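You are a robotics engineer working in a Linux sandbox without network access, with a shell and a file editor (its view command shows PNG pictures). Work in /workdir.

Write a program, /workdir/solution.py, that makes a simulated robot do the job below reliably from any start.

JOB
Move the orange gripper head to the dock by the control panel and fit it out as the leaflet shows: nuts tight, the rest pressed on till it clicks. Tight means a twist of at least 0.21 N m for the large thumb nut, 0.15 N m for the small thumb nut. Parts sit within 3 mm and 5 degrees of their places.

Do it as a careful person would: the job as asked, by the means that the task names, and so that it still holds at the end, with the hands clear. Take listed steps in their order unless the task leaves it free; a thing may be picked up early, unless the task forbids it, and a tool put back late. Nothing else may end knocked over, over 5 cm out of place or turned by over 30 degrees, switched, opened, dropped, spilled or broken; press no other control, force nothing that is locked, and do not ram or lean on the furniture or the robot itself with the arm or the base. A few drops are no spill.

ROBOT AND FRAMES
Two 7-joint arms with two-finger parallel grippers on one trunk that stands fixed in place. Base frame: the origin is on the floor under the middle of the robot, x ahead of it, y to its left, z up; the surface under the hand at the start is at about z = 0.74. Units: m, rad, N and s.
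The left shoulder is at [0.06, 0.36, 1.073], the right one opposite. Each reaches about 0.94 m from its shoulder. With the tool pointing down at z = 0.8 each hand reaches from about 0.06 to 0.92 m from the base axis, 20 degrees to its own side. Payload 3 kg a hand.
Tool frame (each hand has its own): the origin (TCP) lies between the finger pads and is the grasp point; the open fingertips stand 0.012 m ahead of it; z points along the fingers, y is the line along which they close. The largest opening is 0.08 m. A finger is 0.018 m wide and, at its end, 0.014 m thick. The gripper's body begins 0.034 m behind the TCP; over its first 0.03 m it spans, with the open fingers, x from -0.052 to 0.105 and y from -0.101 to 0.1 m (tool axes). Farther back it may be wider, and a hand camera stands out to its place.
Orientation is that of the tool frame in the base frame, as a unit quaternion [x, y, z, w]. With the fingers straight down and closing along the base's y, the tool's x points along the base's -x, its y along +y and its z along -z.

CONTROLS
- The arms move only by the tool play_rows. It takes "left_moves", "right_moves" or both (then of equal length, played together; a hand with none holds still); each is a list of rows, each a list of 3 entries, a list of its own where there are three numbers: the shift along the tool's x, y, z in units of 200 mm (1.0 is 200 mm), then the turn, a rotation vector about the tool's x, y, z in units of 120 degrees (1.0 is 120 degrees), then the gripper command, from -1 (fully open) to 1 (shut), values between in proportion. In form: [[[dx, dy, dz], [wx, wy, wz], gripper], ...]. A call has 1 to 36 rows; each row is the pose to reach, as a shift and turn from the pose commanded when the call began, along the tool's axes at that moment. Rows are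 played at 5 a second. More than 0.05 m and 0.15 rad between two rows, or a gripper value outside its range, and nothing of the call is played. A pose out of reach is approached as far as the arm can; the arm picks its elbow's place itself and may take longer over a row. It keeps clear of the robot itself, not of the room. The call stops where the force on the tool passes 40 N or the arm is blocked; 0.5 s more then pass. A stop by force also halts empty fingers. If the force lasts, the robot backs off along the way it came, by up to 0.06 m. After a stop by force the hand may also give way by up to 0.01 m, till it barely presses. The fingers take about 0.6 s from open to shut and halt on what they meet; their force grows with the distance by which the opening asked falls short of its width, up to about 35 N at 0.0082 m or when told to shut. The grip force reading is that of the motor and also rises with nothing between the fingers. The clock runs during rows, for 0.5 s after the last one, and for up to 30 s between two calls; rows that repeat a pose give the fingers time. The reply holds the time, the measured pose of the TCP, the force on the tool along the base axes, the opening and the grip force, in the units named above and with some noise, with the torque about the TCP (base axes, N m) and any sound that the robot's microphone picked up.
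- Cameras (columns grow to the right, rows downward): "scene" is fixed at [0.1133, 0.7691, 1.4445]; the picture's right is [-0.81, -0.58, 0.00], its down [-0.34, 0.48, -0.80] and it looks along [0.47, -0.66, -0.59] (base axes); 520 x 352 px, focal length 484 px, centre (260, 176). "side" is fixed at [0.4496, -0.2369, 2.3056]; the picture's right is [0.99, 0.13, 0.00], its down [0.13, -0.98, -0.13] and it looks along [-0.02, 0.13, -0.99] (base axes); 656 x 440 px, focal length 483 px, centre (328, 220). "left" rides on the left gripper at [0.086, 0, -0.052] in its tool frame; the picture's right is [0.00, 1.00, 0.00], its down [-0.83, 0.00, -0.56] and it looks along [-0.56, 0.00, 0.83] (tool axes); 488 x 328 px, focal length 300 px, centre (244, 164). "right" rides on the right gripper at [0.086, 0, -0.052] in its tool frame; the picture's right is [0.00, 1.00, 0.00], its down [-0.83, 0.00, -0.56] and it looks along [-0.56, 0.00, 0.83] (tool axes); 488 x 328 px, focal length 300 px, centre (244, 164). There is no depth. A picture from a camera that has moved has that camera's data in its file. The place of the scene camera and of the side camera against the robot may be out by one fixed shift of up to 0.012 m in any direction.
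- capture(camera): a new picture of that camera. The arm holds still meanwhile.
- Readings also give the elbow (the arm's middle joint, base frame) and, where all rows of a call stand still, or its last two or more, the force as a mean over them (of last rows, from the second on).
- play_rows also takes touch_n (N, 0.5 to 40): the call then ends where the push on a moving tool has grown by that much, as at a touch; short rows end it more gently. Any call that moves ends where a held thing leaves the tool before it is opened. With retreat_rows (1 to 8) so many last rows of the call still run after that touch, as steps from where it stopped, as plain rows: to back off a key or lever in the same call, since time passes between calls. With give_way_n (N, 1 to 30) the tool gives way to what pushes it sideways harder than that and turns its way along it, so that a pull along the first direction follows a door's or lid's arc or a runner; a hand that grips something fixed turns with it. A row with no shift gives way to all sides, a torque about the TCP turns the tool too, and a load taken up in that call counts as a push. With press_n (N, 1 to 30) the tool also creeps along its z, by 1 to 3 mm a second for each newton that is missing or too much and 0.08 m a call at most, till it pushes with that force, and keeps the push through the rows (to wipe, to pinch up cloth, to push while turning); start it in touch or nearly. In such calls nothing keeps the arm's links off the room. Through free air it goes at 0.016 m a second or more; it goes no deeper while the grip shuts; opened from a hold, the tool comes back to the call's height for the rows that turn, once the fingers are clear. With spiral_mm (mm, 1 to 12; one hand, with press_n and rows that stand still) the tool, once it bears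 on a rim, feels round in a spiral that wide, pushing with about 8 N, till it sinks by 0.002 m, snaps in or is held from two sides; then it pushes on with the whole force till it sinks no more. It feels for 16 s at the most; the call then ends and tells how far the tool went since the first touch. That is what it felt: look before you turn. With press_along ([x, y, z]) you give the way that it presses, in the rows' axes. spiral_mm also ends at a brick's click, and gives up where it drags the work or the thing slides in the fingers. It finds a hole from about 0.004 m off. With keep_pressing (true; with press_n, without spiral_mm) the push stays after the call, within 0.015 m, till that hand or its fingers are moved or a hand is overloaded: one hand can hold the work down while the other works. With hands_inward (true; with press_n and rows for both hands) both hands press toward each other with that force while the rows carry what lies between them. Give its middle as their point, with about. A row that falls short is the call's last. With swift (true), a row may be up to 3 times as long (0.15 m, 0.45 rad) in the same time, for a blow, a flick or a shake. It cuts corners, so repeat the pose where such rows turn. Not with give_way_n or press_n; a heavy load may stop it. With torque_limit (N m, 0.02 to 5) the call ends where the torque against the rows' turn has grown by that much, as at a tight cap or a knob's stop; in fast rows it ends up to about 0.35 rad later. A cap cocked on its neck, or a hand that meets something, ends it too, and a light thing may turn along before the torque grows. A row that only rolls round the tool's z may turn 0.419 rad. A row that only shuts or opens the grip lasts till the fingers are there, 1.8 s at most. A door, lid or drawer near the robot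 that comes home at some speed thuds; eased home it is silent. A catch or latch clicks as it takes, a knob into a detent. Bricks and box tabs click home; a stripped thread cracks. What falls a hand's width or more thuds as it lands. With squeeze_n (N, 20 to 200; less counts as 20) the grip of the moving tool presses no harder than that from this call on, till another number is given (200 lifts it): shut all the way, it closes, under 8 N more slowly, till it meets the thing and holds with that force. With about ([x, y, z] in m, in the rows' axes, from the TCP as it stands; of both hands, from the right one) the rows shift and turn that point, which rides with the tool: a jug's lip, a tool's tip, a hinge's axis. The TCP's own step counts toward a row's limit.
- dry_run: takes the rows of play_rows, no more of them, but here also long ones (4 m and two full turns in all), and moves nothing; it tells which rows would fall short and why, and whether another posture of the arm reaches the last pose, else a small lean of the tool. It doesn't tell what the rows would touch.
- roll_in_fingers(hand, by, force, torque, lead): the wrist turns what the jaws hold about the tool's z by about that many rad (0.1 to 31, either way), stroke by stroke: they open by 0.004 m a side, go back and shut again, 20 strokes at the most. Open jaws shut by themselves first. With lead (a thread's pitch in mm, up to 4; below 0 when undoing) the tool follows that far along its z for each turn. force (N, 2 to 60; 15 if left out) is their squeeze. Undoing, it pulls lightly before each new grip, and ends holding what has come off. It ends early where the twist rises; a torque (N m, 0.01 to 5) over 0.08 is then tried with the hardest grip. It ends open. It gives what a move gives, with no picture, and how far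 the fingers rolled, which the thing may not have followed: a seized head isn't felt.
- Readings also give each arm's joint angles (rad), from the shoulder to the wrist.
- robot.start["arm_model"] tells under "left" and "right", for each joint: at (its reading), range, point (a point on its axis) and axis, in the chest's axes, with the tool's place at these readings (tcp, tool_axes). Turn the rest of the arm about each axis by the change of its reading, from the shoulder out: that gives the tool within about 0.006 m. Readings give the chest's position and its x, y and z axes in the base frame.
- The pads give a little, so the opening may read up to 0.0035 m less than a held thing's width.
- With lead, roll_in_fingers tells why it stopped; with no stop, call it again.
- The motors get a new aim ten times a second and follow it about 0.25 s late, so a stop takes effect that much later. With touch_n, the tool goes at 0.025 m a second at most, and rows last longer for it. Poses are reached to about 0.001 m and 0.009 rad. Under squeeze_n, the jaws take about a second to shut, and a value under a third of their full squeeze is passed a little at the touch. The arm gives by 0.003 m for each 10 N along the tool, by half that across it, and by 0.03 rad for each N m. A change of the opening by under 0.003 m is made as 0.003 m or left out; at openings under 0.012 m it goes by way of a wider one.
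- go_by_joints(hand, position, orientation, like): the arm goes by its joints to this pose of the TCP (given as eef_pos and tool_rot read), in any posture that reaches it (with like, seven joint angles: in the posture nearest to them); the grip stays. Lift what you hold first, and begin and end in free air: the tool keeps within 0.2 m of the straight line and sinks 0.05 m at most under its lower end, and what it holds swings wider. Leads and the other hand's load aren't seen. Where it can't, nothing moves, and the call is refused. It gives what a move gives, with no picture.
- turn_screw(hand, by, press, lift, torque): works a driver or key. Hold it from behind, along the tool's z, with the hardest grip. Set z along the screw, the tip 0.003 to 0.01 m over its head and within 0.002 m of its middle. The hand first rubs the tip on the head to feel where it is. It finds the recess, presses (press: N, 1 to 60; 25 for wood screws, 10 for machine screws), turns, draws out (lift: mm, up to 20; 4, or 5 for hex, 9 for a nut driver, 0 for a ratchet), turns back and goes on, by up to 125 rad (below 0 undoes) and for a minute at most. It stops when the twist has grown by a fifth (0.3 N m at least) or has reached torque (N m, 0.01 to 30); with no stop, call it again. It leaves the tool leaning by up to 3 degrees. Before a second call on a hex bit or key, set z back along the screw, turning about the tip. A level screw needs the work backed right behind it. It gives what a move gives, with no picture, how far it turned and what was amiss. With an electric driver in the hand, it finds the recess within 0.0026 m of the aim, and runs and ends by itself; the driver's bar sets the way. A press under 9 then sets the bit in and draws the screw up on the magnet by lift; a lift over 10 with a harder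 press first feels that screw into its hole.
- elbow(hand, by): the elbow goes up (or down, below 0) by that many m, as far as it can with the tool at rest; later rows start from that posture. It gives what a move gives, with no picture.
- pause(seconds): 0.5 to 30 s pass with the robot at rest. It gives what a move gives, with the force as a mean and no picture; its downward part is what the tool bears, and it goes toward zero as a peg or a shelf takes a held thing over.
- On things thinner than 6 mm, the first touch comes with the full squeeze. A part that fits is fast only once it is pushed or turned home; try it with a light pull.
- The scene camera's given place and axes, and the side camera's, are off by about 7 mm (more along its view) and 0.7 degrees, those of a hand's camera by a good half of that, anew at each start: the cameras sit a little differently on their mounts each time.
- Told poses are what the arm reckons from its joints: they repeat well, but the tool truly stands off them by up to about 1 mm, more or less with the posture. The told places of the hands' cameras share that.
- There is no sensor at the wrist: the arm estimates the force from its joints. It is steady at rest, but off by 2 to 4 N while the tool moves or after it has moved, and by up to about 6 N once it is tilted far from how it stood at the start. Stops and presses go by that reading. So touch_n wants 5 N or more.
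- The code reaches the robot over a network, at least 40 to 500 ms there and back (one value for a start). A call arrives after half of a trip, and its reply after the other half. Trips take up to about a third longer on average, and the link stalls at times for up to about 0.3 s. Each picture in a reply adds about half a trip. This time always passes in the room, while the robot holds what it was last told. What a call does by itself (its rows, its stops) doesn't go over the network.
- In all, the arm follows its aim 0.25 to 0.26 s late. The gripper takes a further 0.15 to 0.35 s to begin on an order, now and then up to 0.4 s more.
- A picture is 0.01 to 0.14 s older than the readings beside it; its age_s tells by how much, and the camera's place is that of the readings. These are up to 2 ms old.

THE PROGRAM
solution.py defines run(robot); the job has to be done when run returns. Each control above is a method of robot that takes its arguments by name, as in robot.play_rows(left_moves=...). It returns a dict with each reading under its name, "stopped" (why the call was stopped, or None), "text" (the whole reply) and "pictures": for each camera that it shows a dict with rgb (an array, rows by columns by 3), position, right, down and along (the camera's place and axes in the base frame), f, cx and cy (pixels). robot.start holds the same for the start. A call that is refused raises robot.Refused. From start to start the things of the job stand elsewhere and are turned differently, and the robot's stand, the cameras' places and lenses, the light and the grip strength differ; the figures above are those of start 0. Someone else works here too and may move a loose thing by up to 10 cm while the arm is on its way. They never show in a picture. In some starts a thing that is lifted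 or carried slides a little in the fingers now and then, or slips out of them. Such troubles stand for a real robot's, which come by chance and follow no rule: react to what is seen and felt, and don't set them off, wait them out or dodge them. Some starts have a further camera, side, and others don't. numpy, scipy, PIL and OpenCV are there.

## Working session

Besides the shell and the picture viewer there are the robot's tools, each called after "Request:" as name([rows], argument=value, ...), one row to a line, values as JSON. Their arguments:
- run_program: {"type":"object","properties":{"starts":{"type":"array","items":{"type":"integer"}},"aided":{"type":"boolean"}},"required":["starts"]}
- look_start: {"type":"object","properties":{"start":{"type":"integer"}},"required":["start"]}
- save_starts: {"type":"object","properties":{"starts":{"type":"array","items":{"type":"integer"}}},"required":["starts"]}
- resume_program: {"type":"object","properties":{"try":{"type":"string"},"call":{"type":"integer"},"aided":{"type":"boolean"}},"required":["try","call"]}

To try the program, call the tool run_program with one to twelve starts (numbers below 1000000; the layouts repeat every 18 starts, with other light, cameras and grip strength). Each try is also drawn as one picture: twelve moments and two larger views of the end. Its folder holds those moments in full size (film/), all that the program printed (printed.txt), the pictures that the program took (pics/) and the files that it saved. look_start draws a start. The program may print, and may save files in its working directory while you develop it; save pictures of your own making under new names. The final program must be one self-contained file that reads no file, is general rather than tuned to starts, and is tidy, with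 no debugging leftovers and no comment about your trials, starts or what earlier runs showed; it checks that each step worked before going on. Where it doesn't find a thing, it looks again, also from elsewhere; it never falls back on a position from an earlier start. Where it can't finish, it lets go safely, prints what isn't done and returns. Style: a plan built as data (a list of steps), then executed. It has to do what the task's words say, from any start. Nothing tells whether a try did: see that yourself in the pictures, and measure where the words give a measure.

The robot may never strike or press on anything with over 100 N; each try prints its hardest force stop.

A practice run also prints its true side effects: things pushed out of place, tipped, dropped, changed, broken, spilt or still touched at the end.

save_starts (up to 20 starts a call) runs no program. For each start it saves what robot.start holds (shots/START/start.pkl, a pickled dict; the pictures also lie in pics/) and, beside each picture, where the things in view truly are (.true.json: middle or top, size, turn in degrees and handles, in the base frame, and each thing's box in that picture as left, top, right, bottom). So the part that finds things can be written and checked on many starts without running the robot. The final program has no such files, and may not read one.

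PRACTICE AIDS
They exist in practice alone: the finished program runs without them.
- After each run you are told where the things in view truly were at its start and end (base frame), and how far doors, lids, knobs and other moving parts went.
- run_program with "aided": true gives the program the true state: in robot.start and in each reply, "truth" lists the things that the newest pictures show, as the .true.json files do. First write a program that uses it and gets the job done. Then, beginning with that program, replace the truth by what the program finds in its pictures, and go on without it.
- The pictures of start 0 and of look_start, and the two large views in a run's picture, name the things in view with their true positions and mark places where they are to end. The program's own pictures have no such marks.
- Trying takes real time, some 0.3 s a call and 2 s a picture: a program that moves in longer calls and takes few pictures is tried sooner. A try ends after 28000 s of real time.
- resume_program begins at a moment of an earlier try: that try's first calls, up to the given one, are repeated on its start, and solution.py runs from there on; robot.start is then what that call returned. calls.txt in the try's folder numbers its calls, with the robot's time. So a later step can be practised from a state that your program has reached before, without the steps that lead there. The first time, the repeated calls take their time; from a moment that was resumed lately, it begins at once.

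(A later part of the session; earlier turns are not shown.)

```bash
cd /workdir; cat src/20_vision.py src/30_find.py
```

```text
# ---------------------------------------------------------------- pictures

def disc(radius):
    return cv2.getStructuringElement(cv2.MORPH_ELLIPSE, (2 * radius + 1, 2 * radius + 1))


class Shot:
    """A hand camera's picture, with the pose of the tool that it was taken from."""

    def __init__(self, picture, arm):
        self.arm, self.opening = arm, arm.opening
        self.rgb = np.asarray(picture["rgb"], np.float32)
        self.focal = picture["f"]
        self.centre = np.array([picture["cx"], picture["cy"]]) - 0.5
        axes = np.column_stack([picture["right"], picture["down"], picture["along"]])
        self.tool = pose(rotvec=Rotation.from_matrix(axes).as_rotvec()) @ inverse(CAMERA_ON_TOOL)
        self.tool[:3, 3] = arm.pose[:3, 3]
        self.ignored = np.zeros(self.rgb.shape[:2], np.uint8)

    @property
    def camera(self):
        return self.tool @ CAMERA_ON_TOOL @ self.arm.mount

    def project(self, points):
        camera = self.camera
        local = (np.asarray(points) - camera[:3, 3]) @ camera[:3, :3]
        return self.centre + self.focal * local[..., :2] / np.maximum(local[..., 2:], 1e-3)

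    def rays(self, pixels):
        flat = (np.asarray(pixels, float) - self.centre) / self.focal
        return np.concatenate([flat, np.ones_like(flat[..., :1])], -1) @ self.camera[:3, :3].T

    def on_plane(self, pixels, z):
        rays, origin = self.rays(pixels), self.camera[:3, 3]
        return origin + rays * (z - origin[2]) / np.minimum(rays[..., 2:], -1e-3)

    def hull(self, points):
        return cv2.convexHull(self.project(points).astype(np.float32))[:, 0]

    def outside(self, pixels, points, margin):
        """Which pixels lie clear of the convex piece that the points span."""
        hull = self.hull(points)
        return np.array([cv2.pointPolygonTest(hull, (float(u), float(v)), True) < -margin for u, v in pixels], bool)

    def shows(self, pixels, margin=4):
        """Which pixels lie inside the picture and clear of the robot's fingers."""
        size = np.array(self.rgb.shape[1::-1])
        return ((pixels > margin) & (pixels < size - 1 - margin)).all(-1) & (self.sample(self.blind, pixels) == 0)

    @staticmethod
    def sample(image, pixels, how=cv2.INTER_LINEAR):
        grid = np.asarray(pixels, np.float32).reshape(len(pixels), -1, 2)
        values = cv2.remap(image, grid[..., 0], grid[..., 1], how, borderMode=cv2.BORDER_REPLICATE)
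        return values.reshape(np.shape(pixels)[:-1] + image.shape[2:])

    def paint(self, pieces, corner=0, shape=None):
        """A mask of the pieces, over the whole picture or a window of it."""
        mask = np.zeros(shape or self.rgb.shape[:2], np.uint8)
        for points in pieces:
            corners = np.clip(self.hull(points) - corner, -20000, 20000)
            cv2.fillConvexPoly(mask, np.round(corners * 8).astype(np.int32), 1, shift=3)
        return mask

    @cached_property
    def blind(self):
        mask = self.paint([apply(self.tool, piece) for piece in finger_pieces(self.opening)])
        return cv2.dilate(mask, disc(3))

    @cached_property
    def raw_tones(self):
        """Redness, blueness and brightness, all logarithmic."""
        red, green, blue = np.moveaxis(cv2.GaussianBlur(self.rgb, (0, 0), 0.7) + 4, 2, 0)
        return np.log(np.dstack([red / green, blue / green, (red + green + blue) / 3]))

    @cached_property
    def bench_tones(self):
        """The bench's tones: those known for this camera, or else of the yellowest wide and dull area."""
        tones = cv2.blur(self.raw_tones, (5, 5))[::3, ::3].reshape(-1, 3)
        guess = self.arm.bench_tones
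        if guess is None:
            dull = tones[(tones[:, 2] > 3.9) & (abs(tones[:, 0]) < 0.3) & (abs(tones[:, 1] + 0.15) < 0.45)]
            guess = np.median(dull[dull[:, 1] <= np.percentile(dull[:, 1], 30)], 0) if len(dull) else tones.mean(0)
        alike = (abs(tones - guess) < (0.06, 0.08, 0.6)).all(1)
        return np.median(tones[alike], 0) if alike.mean() > 0.1 else guess

    @cached_property
    def balanced(self):
        """The picture scaled so that the bench is a middling grey."""
        red, blue, bright = self.bench_tones
        return self.rgb * np.exp(np.float32([-red, 0, -blue]) + 4.8 - bright)

    @cached_property
    def masks(self):
        """Colours, judged against the bench."""
        tones = self.raw_tones - self.bench_tones
        red, blue, bright = np.moveaxis(cv2.blur(tones, (3, 3)), 2, 0)
        bench = (abs(red) < 0.05) & (blue > -0.13) & (blue < 0.05) & (bright > -1.3) & (self.rgb.min(2) < 235)
        weight = (bench & (abs(bright) < 0.7)).astype(np.float32)
        light = cv2.GaussianBlur(weight * bright, (0, 0), 20) / (cv2.GaussianBlur(weight, (0, 0), 20) + 0.02)
        red, blue, bright = np.moveaxis(tones, 2, 0)
        bright = bright - light
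        bench &= (bright > -0.8) & (bright < 0.25)
        masks = {"bench": bench, "any": ~bench, "dark": bright < -0.6,
                 "yellow": (blue < -0.25) & (red > -0.2) & (red < 0.45) & (bright > -1.5),
                 "orange": (red > 0.5) & (bright > -1.2),
                 "blue": (blue > 0.42) & (red < -0.15) & (bright > -1.4),
                 "black": (bright < -0.9) & (abs(blue - 0.1) < 0.4)}
        return {name: (mask & (self.blind == 0)).astype(np.uint8) for name, mask in masks.items()}

    def discount(self, parts, colour):
        """Ignore the known parts that might pass for this colour, and count the dock's bare top as bench."""
        dock = parts[0]
        pieces = [pair for part in parts for pair in zip(part.pieces, part.kind.colours)]
        others = cv2.dilate(self.paint([piece for piece, _ in pieces[1:]]), disc(2))
        top = cv2.erode(self.paint([dock.pieces[0][1::2]]), disc(2)) > (others | self.blind)
        alike = [piece for piece, shade in pieces if colour != "yellow" or shade == colour]
        self.ignored = cv2.dilate(self.paint(alike), disc(2)) & ~top
        if top.sum() > 300:
            bare = top & (abs(self.raw_tones - np.median(self.raw_tones[top], 0) + (0, 0, 0.2))
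                          < (0.1, 0.12, 0.45)).all(2)
            for name, mask in self.masks.items():
                mask[bare] = name == "bench"
        for mask in self.masks.values():
            mask[self.ignored > 0] = 0

    def blobs(self, colour, least=25, known=0):
        """The patches of one colour outside the known mask, each as an array of pixels."""
        mask = cv2.morphologyEx(self.masks[colour] * (known == 0), cv2.MORPH_CLOSE, disc(1))
        _, labels, stats, _ = cv2.connectedComponentsWithStats(cv2.morphologyEx(mask, cv2.MORPH_OPEN, disc(1)))
        return [np.argwhere(labels == label)[:, ::-1].astype(float)
                for label in range(1, len(stats)) if stats[label, cv2.CC_STAT_AREA] >= least]


# ---------------------------------------------------------------- fitting edges

# The spread of a value that a fit is not to change.
FIXED = 1e-4


def edge_samples(shot, frame, edges, covers=()):
    """Visible points along the edges in the thing's frame, with their inward normals in the picture and tints."""
    samples = []
    for edge in edges:
        corners = edge.points
        if edge.solid:
            pixels = shot.project(apply(frame, corners)).astype(np.float32)
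            corners = corners[cv2.convexHull(pixels, clockwise=True, returnPoints=False)[:, 0]]
        elif cv2.contourArea(shot.project(apply(frame, corners)).astype(np.float32), oriented=True) > 0:
            continue
        corners = np.vstack([corners, corners[:1]])
        pixels = shot.project(apply(frame, corners))
        run = np.r_[0, np.cumsum(np.linalg.norm(np.diff(pixels, axis=0), axis=1))]
        stops = np.linspace(0, run[-1], int(np.clip(run[-1] / 3, 16, 110)), endpoint=False)
        points, before, after = (np.column_stack([np.interp(stops + shift, run, c, period=run[-1]) for c in corners.T])
                                 for shift in (0, -1.5, 1.5))
        pixels = shot.project(apply(frame, points))
        along = shot.project(apply(frame, after)) - shot.project(apply(frame, before))
        along /= np.linalg.norm(along, axis=1, keepdims=True) + 1e-9
        keep = shot.shows(pixels)
        for piece in [apply(frame, piece) for piece in edge.hidden_by] + list(covers):
            keep &= shot.outside(pixels, piece, 1.5)
        samples.append(np.hstack([points, along[:, ::-1] * (1, -1), np.tile(edge.tint, (len(points), 1))])[keep])
    return np.vstack(samples + [np.zeros((0, 8))])


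def seek_edges(shot, frame, samples, reach):
    """The strongest edge within reach pixels across each sample, and whether there is one."""
    pixels, normals, tints = shot.project(apply(frame, samples[:, :3])), samples[:, 3:5], samples[:, 5:]
    offsets = np.arange(-reach - 1, reach + 1.01, 0.25)
    across = pixels[:, None] + offsets[:, None] * normals[:, None]
    sideways = (normals[:, ::-1] * (1, -1))[:, None]
    profile = sum(shot.sample(shot.balanced, across + k * sideways, cv2.INTER_CUBIC) for k in (-1, 0, 1)) / 3
    change, offsets = profile[:, 6:] - profile[:, :-6], offsets[3:-3]
    strength = np.where(tints.any(1)[:, None], (change * tints[:, None]).sum(2), np.linalg.norm(change, axis=2) / 2)
    padded = np.pad(strength, ((0, 0), (1, 1)), constant_values=np.inf)
    peaks = (strength >= padded[:, :-2]) & (strength >= padded[:, 2:])
    best = np.clip(np.argmax(peaks * strength * np.exp(-0.5 * (offsets / reach) ** 2), 1), 1, len(offsets) - 2)
    rows = np.arange(len(best))
    left, middle, right = (strength[rows, best + k] for k in (-1, 0, 1))
    offset = offsets[best] + 0.25 * np.clip((left - right) / (2 * (left - 2 * middle + right) - 1e-6), -1, 1)
    return pixels + offset[:, None] * normals, peaks[rows, best] & (middle > 7)


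def fit_edges(shots, edges, place, spread, reaches, covers=()):
    """Find the parameters for which place(parameters, shot) lays the edges onto those in the pictures.

    They start at zero and are expected within their spread. Also gives the share of
    the visible edges that was found where it should be.
    """
    spread = np.asarray(spread, float)
    scaled, share = np.zeros(len(spread)), 0.0
    for reach in reaches:
        seen, total = [], 0
        for shot in shots:
            frame = place(scaled * spread, shot)
            samples = edge_samples(shot, frame, edges, covers)
            total += len(samples)
            if len(samples):
                pixels, found = seek_edges(shot, frame, samples, reach)
                seen.append((shot, samples[found], pixels[found]))
        if sum(len(samples) for _, samples, _ in seen) < 8:
            return scaled * spread, 0.0
        scale = max(0.5, reach / 4)

        def misses(values):
            return np.concatenate([((shot.project(apply(frame, samples[:, :3])) - pixels) * samples[:, 3:5]).sum(1)
                                   for shot, samples, pixels in seen for frame in [place(values * spread, shot)]])

        def cost(values):
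            miss = misses(values) / scale
            return np.r_[0.5 * np.sign(miss) * np.sqrt(np.log1p(miss ** 2)), values]

        scaled = least_squares(cost, scaled, max_nfev=12, ftol=1e-4, diff_step=None).x
        share = np.sum(abs(misses(scaled)) < 1.2) / total
    return scaled * spread, float(share)


def nudged(frame, change, pivot=(0, 0, 0)):
    """The frame shifted and turned (about a pivot of its own) along the base's axes."""
    middle = apply(frame, pivot)
    return pose(middle + change[:3], change[3:6]) @ pose(-middle) @ frame


def fit_pose(shots, edges, guess, shift, turn, reaches=(6, 3, 2), covers=()):
    """A thing's pose from its edges; shift and turn tell how far off the guess may be on each base axis."""
    pivot = edges[0].points.mean(0)
    spread = np.r_[np.broadcast_to(shift, 3), np.broadcast_to(turn, 3)]
    change, share = fit_edges(shots, edges, lambda values, _: nudged(guess, values, pivot), spread, reaches, covers)
    return nudged(guess, change, pivot), share


# ---------------------------------------------------------------- finding things

def find_dock(shots):
    """The dock's rough pose from the yellow marks on its corners, or None."""
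    marks = []
    for shot in shots:
        for blob in shot.blobs("yellow", 60):
            spots = shot.on_plane(blob, DOCK_TOP)[:, :2].astype(np.float32)
            short, long = sorted(cv2.minAreaRect(spots)[1])
            if 0.006 < short < 0.017 and 0.027 < long < 0.041:
                marks.append(spots.mean(0))
    best, best_count = None, 2
    for a, b in itertools.permutations(marks, 2):
        for i, j in itertools.combinations(range(4), 2):
            seen, known = b - a, (MARK_MIDDLES[j] - MARK_MIDDLES[i])[:2]
            yaw = wrap(math.atan2(seen[1], seen[0]) - math.atan2(known[1], known[0]))
            if abs(length(seen) - length(known)) > 0.012 or abs(yaw) > 0.5:
                continue
            dock = level(*(a + b) / 2, DOCK_TOP, yaw) @ pose(-(MARK_MIDDLES[i] + MARK_MIDDLES[j]) / 2)
            gaps = [min(length(mark - middle[:2]) for mark in marks) for middle in apply(dock, MARK_MIDDLES)]
            count = sum(1 - gap / 0.05 for gap in gaps if gap < 0.015)
            if count > best_count:
                best, best_count = dock, count
    return best


def calibrate(arm, shots, guess):
    """Fit how the camera sits on the hand, together with the dock's pose as this arm reckons it."""
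    def place(values, _):
        arm.mount = pose(values[:3], values[3:6])
        return nudged(guess, values[6:])

    spread = [0.004, 0.004, 0.008] + [0.008] * 3 + [0.01, 0.01, 0.0005, 0.0005, 0.0005, 0.03]
    values, share = fit_edges(shots, DOCK.edges, place, spread, (14, 10, 6, 3, 2, 2))
    return place(values, None), share


def find_fixtures(shots, dock):
    """The control panel and the tray, where their edges are seen beside the dock."""
    fits = [(part.kind, *fit_pose(shots, part.kind.edges, dock @ part.frame, (0.004, 0.004, FIXED), (FIXED, FIXED, 0.02)))
            for part in FIXTURES]
    return [Part(kind, frame, share) for kind, frame, share in fits if share > 0.25]


def find_head(shots):
    """The head's rough pose from its orange body, or None."""
    best, best_score = None, 0.0
    for shot in shots:
        for blob in shot.blobs("orange", 500):
            spots = shot.on_plane(blob, TABLE + 0.05)[:, :2].astype(np.float32)
            middle, sides, angle = cv2.minAreaRect(spots)
            yaw = math.radians(angle + (90 if sides[0] < sides[1] else 0))
            if 0.1 < max(sides) < 0.2 and 0.045 < min(sides) < 0.11:
                guess = level(*middle, TABLE + 0.006, yaw)
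                frame, score = fit_head([shot], guess)
                score *= shot.shows(shot.project(apply(frame, HEAD.pieces[0]))).mean()
                if score > best_score:
                    best, best_score = frame, score
    return best


def fit_head(shots, guess):
    rough, _ = fit_pose(shots, HEAD.edges[:1], guess, (0.01, 0.01, 0.004), 0.08, (16, 8))
    return fit_pose(shots, HEAD.edges, rough, 0.005, 0.08, (8, 5, 3, 2))


def likeness(shot, part):
    """How well the picture's colours match the part and the bare bench round it, from 0 to 1."""
    pieces = part.pieces
    pixels = shot.project(np.vstack(pieces))
    if shot.shows(pixels, 1).mean() < 0.9:
        return 0.0
    rim = max(4, round(np.ptp(pixels, axis=0).max() / 10))
    corner = np.maximum(pixels.min(0).astype(int) - rim - 2, 0)
    window = np.s_[corner[1]:int(pixels[:, 1].max()) + rim + 3, corner[0]:int(pixels[:, 0].max()) + rim + 3]
    masks = {name: mask[window] for name, mask in shot.masks.items()}
    inside, agreed = np.zeros_like(masks["any"]), np.zeros(masks["any"].shape)
    eye = shot.camera[:3, 3]
    for piece, colour in sorted(zip(pieces, part.kind.colours), key=lambda pair: -length(pair[0].mean(0) - eye)):
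        area = shot.paint([piece], corner, inside.shape) > 0
        inside[area] = 1
        agreed[area] = 0.5 * masks["any"][area] + 0.5 * masks[colour][area]
    beside = cv2.dilate(inside, disc(rim + 1)) > cv2.dilate(inside, disc(1))
    bare = min(1.0, (masks["bench"] | shot.ignored[window])[beside].mean() / 0.5)
    area = inside.sum() - 0.8 * (inside & shot.ignored[window]).sum()
    return bare * agreed.sum() / (area + masks[part.kind.colours[0]][beside].sum())


def placed_at(shot, kind, rest, pixel):
    """The part resting so on the bench that the piece to recognise it by is seen at this pixel."""
    middle = apply(rest, kind.centre)
    return Part(kind, pose(shot.on_plane(pixel, TABLE + middle[2]) - middle) @ rest)


def rests(kind):
    return [level(0, 0, 0, yaw) for yaw in ([0] if kind.round else np.arange(0, 2 * math.pi, math.pi / 12))]


def measured(shot, part, reaches=(5, 3, 2)):
    """The resting part, moved to where its edges are in the picture, with a score for the match."""
    turn = FIXED if part.kind.round and tilt_of(part.frame) < 0.1 else 0.15
    frame, share = fit_pose([shot], part.kind.edges, part.frame, (0.004, 0.004, FIXED), (FIXED, FIXED, turn), reaches)
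    part = Part(part.kind, frame)
    part.score = likeness(shot, part) * min(1.0, 0.4 + 0.75 * share)
    return part


def find_parts(shot, fixed):
    """The small parts in a picture, apart from those that are fixed in place."""
    known = cv2.dilate(shot.paint([piece for part in fixed for piece in part.pieces]), disc(3))
    found = []
    for colour in ("yellow", "blue", "black", "any"):
        for blob in shot.blobs(colour, known=known):
            size = np.ptp(shot.on_plane(blob, TABLE + 0.015), axis=0).max()
            if not (0.045 < size < 0.13 if colour == "any" else 0.01 < size < 0.08):
                continue
            options = [placed_at(shot, kind, rest, blob.mean(0))
                       for kind in SMALL_KINDS if kind.colours[0] == colour for rest in rests(kind)]
            for part in options:
                part.score = likeness(shot, part)
            options.sort(key=lambda part: -part.score)
            options = [measured(shot, part) for part in options[:2] if part.score > max(0.35, options[0].score - 0.2)]
            found += sorted(options, key=lambda part: -part.score)[:1]
    return [part for part in found if part.score > 0.45]
```

```bash
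cd /workdir; cat src/35_fallen.py src/40_bench.py src/45_plan.py
```

```text
# ---------------------------------------------------------------- parts that may lie in any way

def lumps(shots, colour, near):
    """The middles of the things of this colour that the pictures agree on, those nearest to a point first."""
    steps = np.arange(-0.12, 0.121, 0.004)
    grid = np.stack(np.meshgrid(near[0] + steps, near[1] + steps, TABLE + np.arange(0.002, 0.11, 0.004)), -1)
    ayes, noes = 0, 0
    for shot in shots:
        pixels = shot.project(grid)
        coloured = shot.sample(cv2.dilate(shot.masks[colour], disc(2)), pixels, cv2.INTER_NEAREST) > 0
        judged = shot.shows(pixels) & (shot.sample(shot.ignored, pixels, cv2.INTER_NEAREST) == 0)
        ayes, noes = ayes + (judged & coloured), noes + (judged & ~coloured)
    labels, count = ndimage.label((ayes >= 2) & (ayes > 3 * noes))
    cells = [grid[labels == label] for label in range(1, count + 1)]
    return sorted((lump.mean(0) for lump in cells if 40 < len(lump) < 4000), key=lambda spot: length(spot - near))


def orientations(kind):
    """Turns that cover all the ways in which a part may lie."""
    axes = [level(0, 0, 0, 2.4 * i) @ pose(rotvec=(0, math.acos(z), 0)) for i, z in enumerate(np.linspace(1, -1, 60))]
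    return [axis @ yaw for axis in axes for yaw in rests(kind)[::2]]


def turn_between(a, b):
    """The angle between two parts of one kind."""
    if a.kind.round:
        return math.acos(np.clip(a.frame[:3, 2] @ b.frame[:3, 2], -1, 1))
    return length(rotvec_of(inverse(a.frame) @ b.frame))


def matched(shots, kind, frame):
    return Part(kind, frame, np.mean([likeness(shot, Part(kind, frame)) for shot in shots]))


def climbed(shots, part):
    """The part, shifted and turned step by step to where its colours match best."""
    for size in (1, 1, 1, 0.5, 0.5, 0.25):
        for change in np.diag([0.003] * 3 + [0.15] * 3) * size:
            tries = [matched(shots, part.kind, nudged(part.frame, way * change, part.kind.centre)) for way in (1, -1)]
            part = max(part, *tries, key=lambda option: option.score)
    return part


def rested(shots, part):
    """The part where its edges are, set down on the bench or the dock, with a score for all of that."""
    kind = part.kind
    frame, share = fit_pose(shots, [*kind.edges, *kind.more_edges], part.frame, 0.003, 0.15, (5, 3, 2))
    part = matched(shots, kind, frame)
    gap = min((part.bottom - floor for floor in (TABLE, DOCK_TOP)), key=abs)
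    part.score = (part.score + share) / 2 - 30 * min(abs(gap), 0.004)
    if part.standing:
        part.frame = level(*part.middle[:2], TABLE, yaw_of(frame))
    elif kind.round:
        x, y, z = frame[:3, 2]
        part.frame = level(*frame[:3, 3], math.atan2(y, x)) @ pose(rotvec=(0, math.acos(np.clip(z, -1, 1)), 0))
    return part


def identify(shots, kind, near):
    """The part of this kind that close pictures show near a point, however it lies, or None."""
    for spot in lumps(shots, kind.colours[0], near)[:3]:
        guesses = sorted((matched(shots, kind, pose(spot) @ turn @ pose(-kind.centre)) for turn in orientations(kind)),
                         key=lambda guess: -guess.score)
        fits = []
        while guesses and len(fits) < 6:
            fits.append(rested(shots, climbed(shots, guesses[0])))
            guesses = [guess for guess in guesses if turn_between(guess, guesses[0]) > 0.9]
        best = max(fits, key=lambda fit: fit.score)
        for change in np.vstack([np.eye(6)[3:], -np.eye(6)[3:]]) * 0.25:
            again = rested(shots, Part(kind, nudged(best.frame, change, kind.centre)))
            best = max(best, again, key=lambda fit: fit.score)
        fits.append(best)  #dev
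        note("identify", kind=kind.name, spot=spot, fits=[(f.frame, f.frame[2, 2], f.score) for f in fits])  #dev
        if best.score > 0.55:
            return best
    return None


def hints(shots, kind):
    """The places where wide pictures show something like a part of this kind, the likeliest first."""
    guesses = []
    for shot in shots:
        for blob in shot.blobs(kind.colours[0]):
            if 0.4 < np.ptp(shot.on_plane(blob, TABLE), axis=0).max() / np.ptp(kind.points, axis=0).max() < 2.2:
                options = [placed_at(shot, kind, turn, blob.mean(0)) for turn in orientations(kind)]
                guesses.append((max(likeness(shot, part) for part in options),
                                shot.on_plane(blob.mean(0), TABLE + 0.015)))
    return [spot for score, spot in sorted(guesses, key=lambda guess: -guess[0]) if score > 0.35]


# ---------------------------------------------------------------- room for the hand

CORNER = np.array([0.15, -0.85])
COARSE, FINE = 0.01, 0.0025
LEVELS = np.arange(0, 0.28, 0.015)
VOXELS = np.stack(np.meshgrid(CORNER[0] + COARSE * np.arange(100), CORNER[1] + COARSE * np.arange(170),
                              TABLE + LEVELS, indexing="ij"), -1).astype(np.float32)


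def hand_boxes(opening):
    """Boxes that cover the hand and all behind it: least and most x, least and most |y|, and most z."""
    half = opening * 500
    return millimetres([(-9, 9, half, half + 14.5, 12), (-10, 10, half, half + 21, -10),
                        (-10, 10, half, half + 27, -20), (-22, 22, -1, 101, -34), (-54, 0, -1, 17, -44),
                        (0, 108, -1, 14, -48), (-54, 108, -1, 35, -64), (-60, 60, -1, 60, -95)])


def load_box(load):
    x, y, z = np.vstack(load.pieces).T
    return np.array([[x.min(), x.max(), -1, abs(y).max(), z.max()]])


def clearance(tool, boxes, cloud):
    """The least gap between each box on the tool and the points; below zero where they overlap."""
    x, y, z = ((cloud - tool[:3, 3]) @ tool[:3, :3]).T[:, :, None]
    gaps = np.maximum.reduce([boxes[:, 0] - x, x - boxes[:, 1], boxes[:, 2] - abs(y), abs(y) - boxes[:, 3],
                              z - boxes[:, 4]])
    return gaps.min(0, initial=0.05)


def near_hand(tool, cloud):
    """The points on the tops of things that a hand may meet; for a leaning hand, points on their sides too."""
    cloud = cloud[(abs(cloud[:, :2] - tool[:2, 3]) < 0.17 + 0.15 * tilt_of(tool)).all(1)]
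    heights = tool[2, 3] + np.arange(0, 0.13, 0.03) if tilt_of(tool) > 0.1 else ()
    return np.vstack([cloud, *(cloud[cloud[:, 2] > z] * (1, 1, 0) + (0, 0, z) for z in heights)])


def screened(tool, point, cloud):
    """Whether something stands between the hand's camera and a part at this point."""
    line = (tool @ CAMERA_ON_TOOL)[:3, 3] - point
    run = length(line[:2]) + 1e-6
    along = (cloud[:, :2] - point[:2]) @ line[:2] / run
    over = cloud - point - np.minimum(along / run, 1)[:, None] * line
    return bool(np.any((along > 0.018) & (np.hypot(over[:, 0], over[:, 1]) < 0.007) & (over[:, 2] > -0.003)))


def lowest(tool, boxes):
    """The height of the hand's lowest corner over the bench."""
    corners = [(x, y, box[4]) for box in boxes for x in box[:2] for y in (-box[3], box[3])]
    return apply(tool, corners)[:, 2].min() - TABLE


def tops(part):
    """Points that cover the top of each piece of the part."""
    points = []
    for piece in part.pieces:
        low = piece[:, :2].min(0)
        outline = cv2.convexHull(np.round((piece[:, :2] - low) / FINE).astype(np.int32))
        area = cv2.fillConvexPoly(np.zeros(outline.max((0, 1))[::-1] + 1, np.uint8), outline, 1)
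        inside = cv2.erode(area, disc(1), borderValue=0)
        inside[::3, ::3] = 0
        spots = low + np.argwhere(area > inside)[:, ::-1] * FINE
        points.append(np.column_stack([spots, np.full(len(spots), piece[:, 2].max())]))
    return np.vstack(points)


class Bench:
    """What is known to stand on the bench, and where the air was seen to be free.

    astray are parts that are no longer where they were, and bumps are tool poses at which a hand met something.
    """

    def __init__(self):
        self.fixed, self.loose, self.astray, self.bumps = [], [], [], []
        self.free = np.zeros(VOXELS.shape[:3], bool)
        self.bare = np.zeros(VOXELS.shape[:2], bool)

    def take_in(self, shots):
        """Bring the loose parts and the free air up to date."""
        for shot in shots:
            self.loose = [part for part in self.loose if not self.gone(shot, part)]
        if not self.of_kind(HEAD, self.fixed):
            self.follow_head(shots)
        known = self.fixed + [part for part in self.loose if part.kind is HEAD or not part.standing]
        seen = sorted((part for shot in shots for part in find_parts(shot, known)), key=lambda part: -part.score)
        while seen:
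            group = [part for part in seen if length(part.middle - seen[0].middle) < 0.025]
            seen = [part for part in seen if part not in group]
            best = max(group, key=lambda a: a.score + sum(b.score ** 4 for b in group if b.kind is a.kind))
            old = [part for part in self.loose if length(part.middle - best.middle) < 0.025]
            if not old or best.score > 0.55 and not any(part in known for part in old):
                self.loose = [part for part in self.loose if part not in old] + [best]
        for shot in shots:
            self.carve(shot)

    @staticmethod
    def of_kind(kind, parts):
        return [part for part in parts if part.kind is kind]

    def forget(self, part):
        self.loose = [other for other in self.loose if other is not part]

    def lacks(self, kind):
        """Whether fewer parts of this kind are known than the plan takes."""
        return len(self.of_kind(kind, self.fixed + self.loose)) < len(self.of_kind(kind, assembled(self.fixed[0])))

    def filled(self, seat):
        return any(apart(part.frame, seat.frame) < 0.012 for part in self.of_kind(seat.kind, self.fixed))

    def follow_head(self, shots):
        for guess in [part.frame for part in self.of_kind(HEAD, self.loose)] + [None]:
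            guess = find_head(shots) if guess is None else guess
            views = [shot for shot in shots if guess is not None
                     and shot.shows(shot.project(apply(guess, HEAD.pieces[0]))).mean() > 0.5]
            frame, share = fit_head(views, guess) if views else (None, 0.0)
            if share > 0.5:
                self.loose = [part for part in self.loose if part.kind is not HEAD] + [Part(HEAD, frame, share)]
                return

    @staticmethod
    def gone(shot, part):
        pixels = shot.project(np.vstack(part.pieces))
        return shot.shows(pixels).mean() > 0.7 and shot.masks["bench"][shot.paint(part.pieces) > 0].mean() > 0.6

    def carve(self, shot):
        """All air before the bare bench and before known things is free."""
        known = cv2.dilate(shot.paint([piece for part in self.fixed + self.loose for piece in part.pieces]), disc(6))
        clear = cv2.morphologyEx(shot.masks["bench"] | known & (shot.blind == 0), cv2.MORPH_CLOSE, disc(1))
        clear = cv2.erode(clear, disc(2), borderValue=0)
        pixels = shot.project(VOXELS)
        self.free |= shot.sample(clear, pixels, cv2.INTER_NEAREST) > 0
        self.bare |= shot.sample(clear & shot.masks["bench"], pixels[:, :, 0], cv2.INTER_NEAREST) > 0

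    def heights(self):
        """How high unknown things may stand on each cell; past the bench's front and ends nothing does."""
        heights = np.where(self.free.any(2), LEVELS[self.free.argmax(2)], LEVELS[-1])
        rows, columns = np.nonzero(self.free[..., 0])
        if len(rows):
            heights[:int(np.percentile(rows, 0.5)) + 2] = 0
            heights[:, :int(np.percentile(columns, 0.3)) + 2] = 0
        return heights

    def unknown(self):
        """Points on the top of what is not known to be free."""
        heights = self.heights()
        return np.column_stack([CORNER + np.argwhere(heights > 0) * COARSE, TABLE + heights[heights > 0]])

    def known(self, without=None):
        """Points on the top of the dock and the parts."""
        return np.vstack([np.zeros((0, 3))] + [tops(part) for part in self.fixed + self.loose if part is not without])

    def spacing(self):
        """For each cell, how far the bench is bare round it."""
        bare = cv2.morphologyEx(self.bare.astype(np.uint8), cv2.MORPH_CLOSE, disc(1))
        bare[tuple(np.round((self.known()[:, :2] - CORNER) / COARSE).astype(int).T)] = 0
        return COARSE * cv2.distanceTransform(bare, cv2.DIST_L2, 5)


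# ---------------------------------------------------------------- the plan

@dataclass(eq=False)
class Step:
    """Put a part of one kind on each seat (x, y, z in mm, and a yaw) of each base.

    lead_in is the length in mm of the stud or pin that the part goes over; means names
    the method of Job that makes it fast, and settings are passed to that.
    """
    kind: Kind
    base: Kind
    seats: list
    lead_in: float
    means: str
    settings: tuple = ()

    def seats_on(self, parts):
        return [Seat(part, level(*millimetres(seat[:3]), seat[3]), self.kind)
                for part in parts if part.kind is self.base for seat in self.seats]


@dataclass(eq=False)
class Seat:
    base: Part
    offset: np.ndarray
    kind: Kind

    @property
    def frame(self):
        return self.base.frame @ self.offset


@dataclass
class Thread:
    pitch: float
    length: float
    torque: float


PLAN = [
    Step(HEAD, DOCK, [(0, 0, 0, math.pi / 2)], 21, "lay_on"),
    Step(LARGE_NUT, HEAD, [(0, -68, 8, 0), (0, 68, 8, 0)], 13, "screw_on", (Thread(0.00125, 0.0075, 0.21),)),
    Step(FINGER, HEAD, [(44, 0, 61, 0), (-44, 0, 61, math.pi)], 26, "lay_on"),
    Step(SMALL_NUT, HEAD, [(58, 0, 75, 0), (-58, 0, 75, 0)], 12, "screw_on", (Thread(0.001, 0.006, 0.15),)),
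    Step(PUSHER, HEAD, [(0, 0, 55, 0)], 13, "press_on"),
    Step(TIP, FINGER, [(-17, -30, 14, 0), (-17, 30, 14, 0)], 14, "press_on"),
    Step(COUPLING, HEAD, [(93, 0, 30, 0), (-93, 0, 30, 0)], 13, "press_on"),
]


def assembled(dock):
    """All parts as they will stand in the end."""
    parts = [dock]
    for step in PLAN:
        parts += [Part(step.kind, seat.frame) for seat in step.seats_on(parts)]
    return parts[1:]
```

```bash
cd /workdir; cat src/47_choose.py
```

```text
# ---------------------------------------------------------------- choosing arms and grips

GRIP_PLAY, RELEASE_PLAY = 0.016, 0.010
RISKY = 8


@dataclass(eq=False)
class Move:
    """A way to take a part to a target (a seat or a place on the bench); hold is its pose in the tool frame."""
    cost: float
    arm: Arm
    part: Part
    hold: np.ndarray
    target: object = None


def holds_about(kind, point, leans, asides=(0,), depths=(0,)):
    """Holds, each with a cost: the tool leans about a point of the part, which lies aside of the TCP and beyond it."""
    return [(150 * abs(aside) + 50 * depth,
             inverse(level(*point, yaw) @ DOWN @ pose(rotvec=(0, lean, 0)) @ level(aside, 0, -depth)))
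            for yaw in ((0, math.pi) if kind.symmetry == 1 else (0,))
            for lean in leans for aside in asides for depth in depths]


def plain_holds(part):
    return holds_about(part.kind, part.kind.grip_point, [0])


def leaning_holds(part):
    return [hold for lean in (0, -0.18, -0.35, -0.47, 0.25, 0.5, 0.7)
            for hold in holds_about(part.kind, part.kind.grip_point, [lean], (0, -0.004, 0.004), [0.004 * abs(lean)])]


def all_round_holds(part):
    """Holds from every side on which the part itself leaves room for the hand."""
    kind = part.kind
    body = np.vstack([tops(Part(kind, np.eye(4))) * (1, 1, share) for share in (0, 0.5, 1)])
    holds = holds_about(kind, kind.middles[0], np.arange(-31, 32) / 10, (0, -0.004, 0.004), (0.003, 0.006, 0.009))
    return [(cost, hold) for cost, hold in holds
            if clearance(inverse(hold), hand_boxes(kind.width + 0.004), body).min() > 0.001]


def rough_holds(part):
    """Holds from above in any direction; the part turns as the fingers close."""
    x, y, z = apply(part.frame, part.kind.middles[0])
    holds = [inverse(tool_at(x, y, z + depth, yaw, lean)) @ part.frame for depth in (0.003, 0.006, 0.009)
             for yaw in np.arange(0, 2 * math.pi, math.pi / 12) for lean in (0, -0.3, 0.4)]
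    return [(100 * (span(part.kind, hold) - part.kind.width), hold) for hold in holds
            if span(part.kind, hold) < FULL_OPENING - 0.008]


def is_square(kind, hold):
    """Whether the pads lie flat on the sides that the part is meant to be held by."""
    return abs(hold[1, 2]) < 0.1 if kind.round else abs(hold[1, 1]) > 0.99


def span(kind, hold):
    """How far the fingers must be open to go over the part."""
    if is_square(kind, hold):
        return kind.width
    return 2 * abs(apply(hold, kind.points)[:, 1]).max()


def centred(part):
    """The part's pose over the point of the bench under its middle."""
    return level(*-part.middle[:2], -TABLE) @ part.frame


def releases(kind, hold):
    """The best ways to let go of a part held so: nearly upright, and on its side. Each is a cost and a pose."""
    upright, lying = [], []
    for lean in np.arange(-12, 24) / 20:
        tool = tool_at(0, 0, TABLE, 0, lean)
        tool = raised(tool, TABLE - Part(kind, tool @ hold).bottom)
        fall = max(0.0, 0.0025 - lowest(tool, hand_boxes(span(kind, hold) + GRIP_PLAY)))
        frame = centred(Part(kind, raised(tool @ hold, fall)))
        tilt, cost = math.acos(np.clip(frame[2, 2], -1, 1)), 500 * fall + 3 * abs(lean)
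        if fall < 0.007 and tilt < kind.safe_tilt:
            upright.append((cost + 6 * tilt / kind.safe_tilt, frame))
        elif fall < 0.007 and abs(tilt - math.pi / 2) < 0.7:
            lying.append((cost + 15 + 12 * abs(tilt - math.pi / 2), frame))
    return [min(options, key=lambda option: option[0]) for options in (upright, lying) if options]


class Room:
    """Rates tool poses by how easily an arm gets there among the things on the bench."""

    def __init__(self, bench, without=None, extra=()):
        self.known = np.vstack([bench.known(without), *map(tops, extra)])
        self.unknown, self.bumps = bench.unknown(), bench.bumps

    def cost(self, arm, tool, opening, watched):
        """RISKY or more where the hand may meet something; it should also see the watched point."""
        boxes = hand_boxes(opening)
        strain = arm.strain(tool) if lowest(tool, boxes) > 0.0015 else math.inf
        if strain > 3 * RISKY:
            return math.inf
        known = near_hand(tool, self.known)
        gaps = clearance(tool, boxes, known)
        if gaps.min() < -0.002:
            return math.inf
        gaps = np.minimum(gaps - 0.0005, clearance(tool, boxes, near_hand(tool, self.unknown)) + 0.005)
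        crowding = np.sum(np.maximum(0, 1 - gaps / 0.015) ** 2)
        risks = int(gaps.min() < 0) + sum(apart(tool, bump) < 0.012 and length(rotvec_of(inverse(bump) @ tool)) < 0.4
                                          for bump in self.bumps)
        return strain + crowding + 1.5 * screened(tool, watched, known) + RISKY * risks

    def easiest(self, arm, thing, hold, play):
        """The least cost of having the part, held so, where the thing is, and the tool's pose for it."""
        opening, middle = min(FULL_OPENING, span(thing.kind, hold) + play), Part(thing.kind, thing.frame).middle
        tools = [thing.frame @ spin @ inverse(hold) for spin in thing.kind.spins]
        return min(((self.cost(arm, tool, opening, middle), tool) for tool in tools), key=lambda pair: pair[0])

    def sweep(self, arm, tool, opening):
        """The lowest and highest turn about the tool's axis between which the hand is free."""
        boxes, known = hand_boxes(opening), near_hand(tool, self.known)

        def limit(way):
            for turn in way * np.arange(0.03, 2.6, 0.03):
                turned_tool = tool @ level(0, 0, 0, turn)
                if abs(arm.wrist(tool) - turn) > WRIST_RANGE or clearance(turned_tool, boxes, known).min() < 0.003:
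                    break
            return turn - way * 0.03

        low, high = limit(-1), limit(1)
        excess = max(0.0, high - low - 2.5) / (high - low + 1e-9)
        return low * (1 - excess), high * (1 - excess)


class Chooser:
    """Chooses which arm takes which part where, and how it holds it."""

    def __init__(self, bench, arms):
        self.bench, self.arms = bench, arms

    def picks(self, parts, holds, limit=math.inf, extra=()):
        """The ways to take up one of the parts that cost less than the limit, the easiest first."""
        moves = [Move(cost + room.easiest(arm, part, hold, GRIP_PLAY)[0], arm, part, hold)
                 for part in parts for room in [Room(self.bench, part, extra)]
                 for cost, hold in holds(part) for arm in self.arms]
        return sorted((move for move in moves if move.cost < limit), key=lambda move: move.cost)

    @staticmethod
    def best(picks, targets, room):
        """The easiest of the picks that goes on to one of the targets, or None."""
        moves = [replace(pick, target=target,
                         cost=pick.cost + room.easiest(pick.arm, target, pick.hold, RELEASE_PLAY)[0])
                 for pick in picks for target in targets]
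        return min((move for move in moves if move.cost < math.inf), key=lambda move: move.cost, default=None)

    def next_move(self, parts, seats, limit):
        """A move straight to a seat, or else one that makes way for that, or None."""
        upright = [part for part in parts if part.upright or part.kind is HEAD]
        fallen = [part for part in parts if part not in upright]
        return (self.best(self.picks(upright, plain_holds, limit), seats, Room(self.bench))
                or self.righting(self.picks(fallen, all_round_holds, limit + 3))
                or self.rescue(self.picks(fallen, rough_holds, limit + 3))
                or self.way_round(parts, limit))

    def relay(self, picks):
        """A move to a stand on the bare bench from which the part can go straight to a seat, or None."""
        if not picks:
            return None
        kind, finished = picks[0].part.kind, assembled(self.bench.fixed[0])
        room, later = Room(self.bench), Room(self.bench, extra=finished)
        seats = [seat for seat in Bench.of_kind(kind, finished) if not self.bench.filled(seat)]
        onward = [(arm, hold) for arm in self.arms for _, hold in plain_holds(picks[0].part)
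                  if any(room.easiest(arm, seat, hold, RELEASE_PLAY)[0] < math.inf for seat in seats)]
        for group in ([pick for pick in picks if pick.cost < picks[0].cost + 1], picks):
            for stand in self.stands(kind, picks[0].part.middle):
                if any(later.easiest(arm, stand, hold, GRIP_PLAY)[0] < 1.5 for arm, hold in onward):
                    move = self.best(group, [stand], room)
                    if move and move.cost < group[-1].cost + RISKY:
                        return move
        return None

    def righting(self, picks):
        """A move that stands a fallen part up, or else lays it so that the next move can, or None."""
        options = [(pick.cost + cost, pick, rest) for pick in picks for cost, rest in releases(pick.part.kind, pick.hold)]
        tried = set()
        for cost, pick, rest in sorted(options, key=lambda option: option[0]):
            sort = (pick.arm, round(4 * (rest @ inverse(pick.hold))[2, 0]), rest[2, 2] > 0.5)
            target = None if sort in tried else self.landing(pick, rest)
            tried.add(sort)
            if target:
                return replace(pick, cost=cost, target=target)
        return None

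    def rescue(self, picks):
        """A move that takes a part to a roomy place as it lies, or None."""
        for pick in picks[:3]:
            target = self.landing(pick, raised(centred(pick.part), TABLE + 0.001 - pick.part.bottom))
            if target:
                return replace(pick, target=target)
        return None

    def landing(self, pick, rest):
        """A roomy place to let go of the part in this pose, best with its top away from the arm, or None."""
        arm, kind, room = pick.arm, pick.part.kind, Room(self.bench, pick.part)
        turns = [level(0, 0, 0, yaw) @ rest for yaw in np.arange(0, 2 * math.pi, math.pi / 9)]
        opening = min(FULL_OPENING, span(kind, pick.hold) + GRIP_PLAY)

        def cost(target):
            backward = 1 - math.cos(math.atan2(target.frame[1, 2], target.frame[0, 2]) - arm.bearing(target.frame))
            return (room.cost(arm, target.frame @ inverse(pick.hold), opening, target.middle)
                    + 0.7 * backward * (rest[2, 2] < 0.5))

        cells, spots, ratings = self.rated_spots(pick.part.middle, 0.04 if kind.round else 0.06)
        ratings += 30 * np.maximum(0, 0.09 - self.bench.spacing()[tuple(cells.T)])
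        for spot in spots[np.argsort(ratings)]:
            target = min((Part(kind, level(*spot, TABLE) @ turn) for turn in turns), key=cost)
            if cost(target) < 3 * tilt_of(rest @ inverse(pick.hold)) + 3:
                return target
        return None

    def rated_spots(self, near, least):
        """The cells with so much bare bench round them, their places, and how handy and near these are."""
        cells = 2 * np.argwhere(self.bench.spacing()[::2, ::2] > least)
        spots = CORNER + COARSE * cells
        stretches = np.max([np.linalg.norm(spots - arm.shoulder, axis=1) for arm in self.arms], 0)
        return cells, spots, 4 * np.maximum(stretches, 0.68) + np.linalg.norm(spots - near[:2], axis=1)

    def stands(self, kind, near):
        """Where a part could stand on the bare bench: the roomy, handy and near places first."""
        spacing = self.bench.spacing()
        cells, spots, ratings = self.rated_spots(near, 0.02)
        options = []
        for yaw in [0] if kind.round else np.arange(0, 2 * math.pi, math.pi / 6):
            footprint = np.round(tops(Part(kind, level(0, 0, 0, yaw)))[:, :2] / COARSE).astype(int)
            under = np.clip(cells[:, None] + np.unique(footprint, axis=0), 0, np.array(spacing.shape) - 1)
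            gaps = spacing[under[..., 0], under[..., 1]].min(1)
            options += [(rating + 10 * max(0, 0.05 - gap), *spot, yaw)
                        for rating, gap, spot in zip(ratings, gaps, spots) if gap > 0.015]
        return (Part(kind, level(x, y, TABLE, yaw)) for _, x, y, yaw in sorted(options))

    def way_round(self, parts, limit):
        """A move that brings one of the parts to a better place, or else takes a neighbour out of its way."""
        def gap(other):
            return min(apart(other.frame, part.frame) for part in parts)

        neighbours = sorted((other for other in self.bench.loose if 0 < gap(other) < 0.1), key=gap)
        groups = [[part for part in group if part.upright] for group in [parts] + [[other] for other in neighbours]]
        return next(filter(None, (self.relay(self.picks(group, leaning_holds, limit)) for group in groups)), None)

    def hemmed_in(self, part):
        """Whether the part will be hard to get at once the steps up to its own are done."""
        finished = assembled(self.bench.fixed[0])
        before = finished[:max(i for i, other in enumerate(finished) if other.kind is part.kind)]
        now, later = (min((pick.cost for pick in self.picks([part], leaning_holds, extra=extra)), default=math.inf)
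                      for extra in ((), before))
        return later > now + 1.5
```

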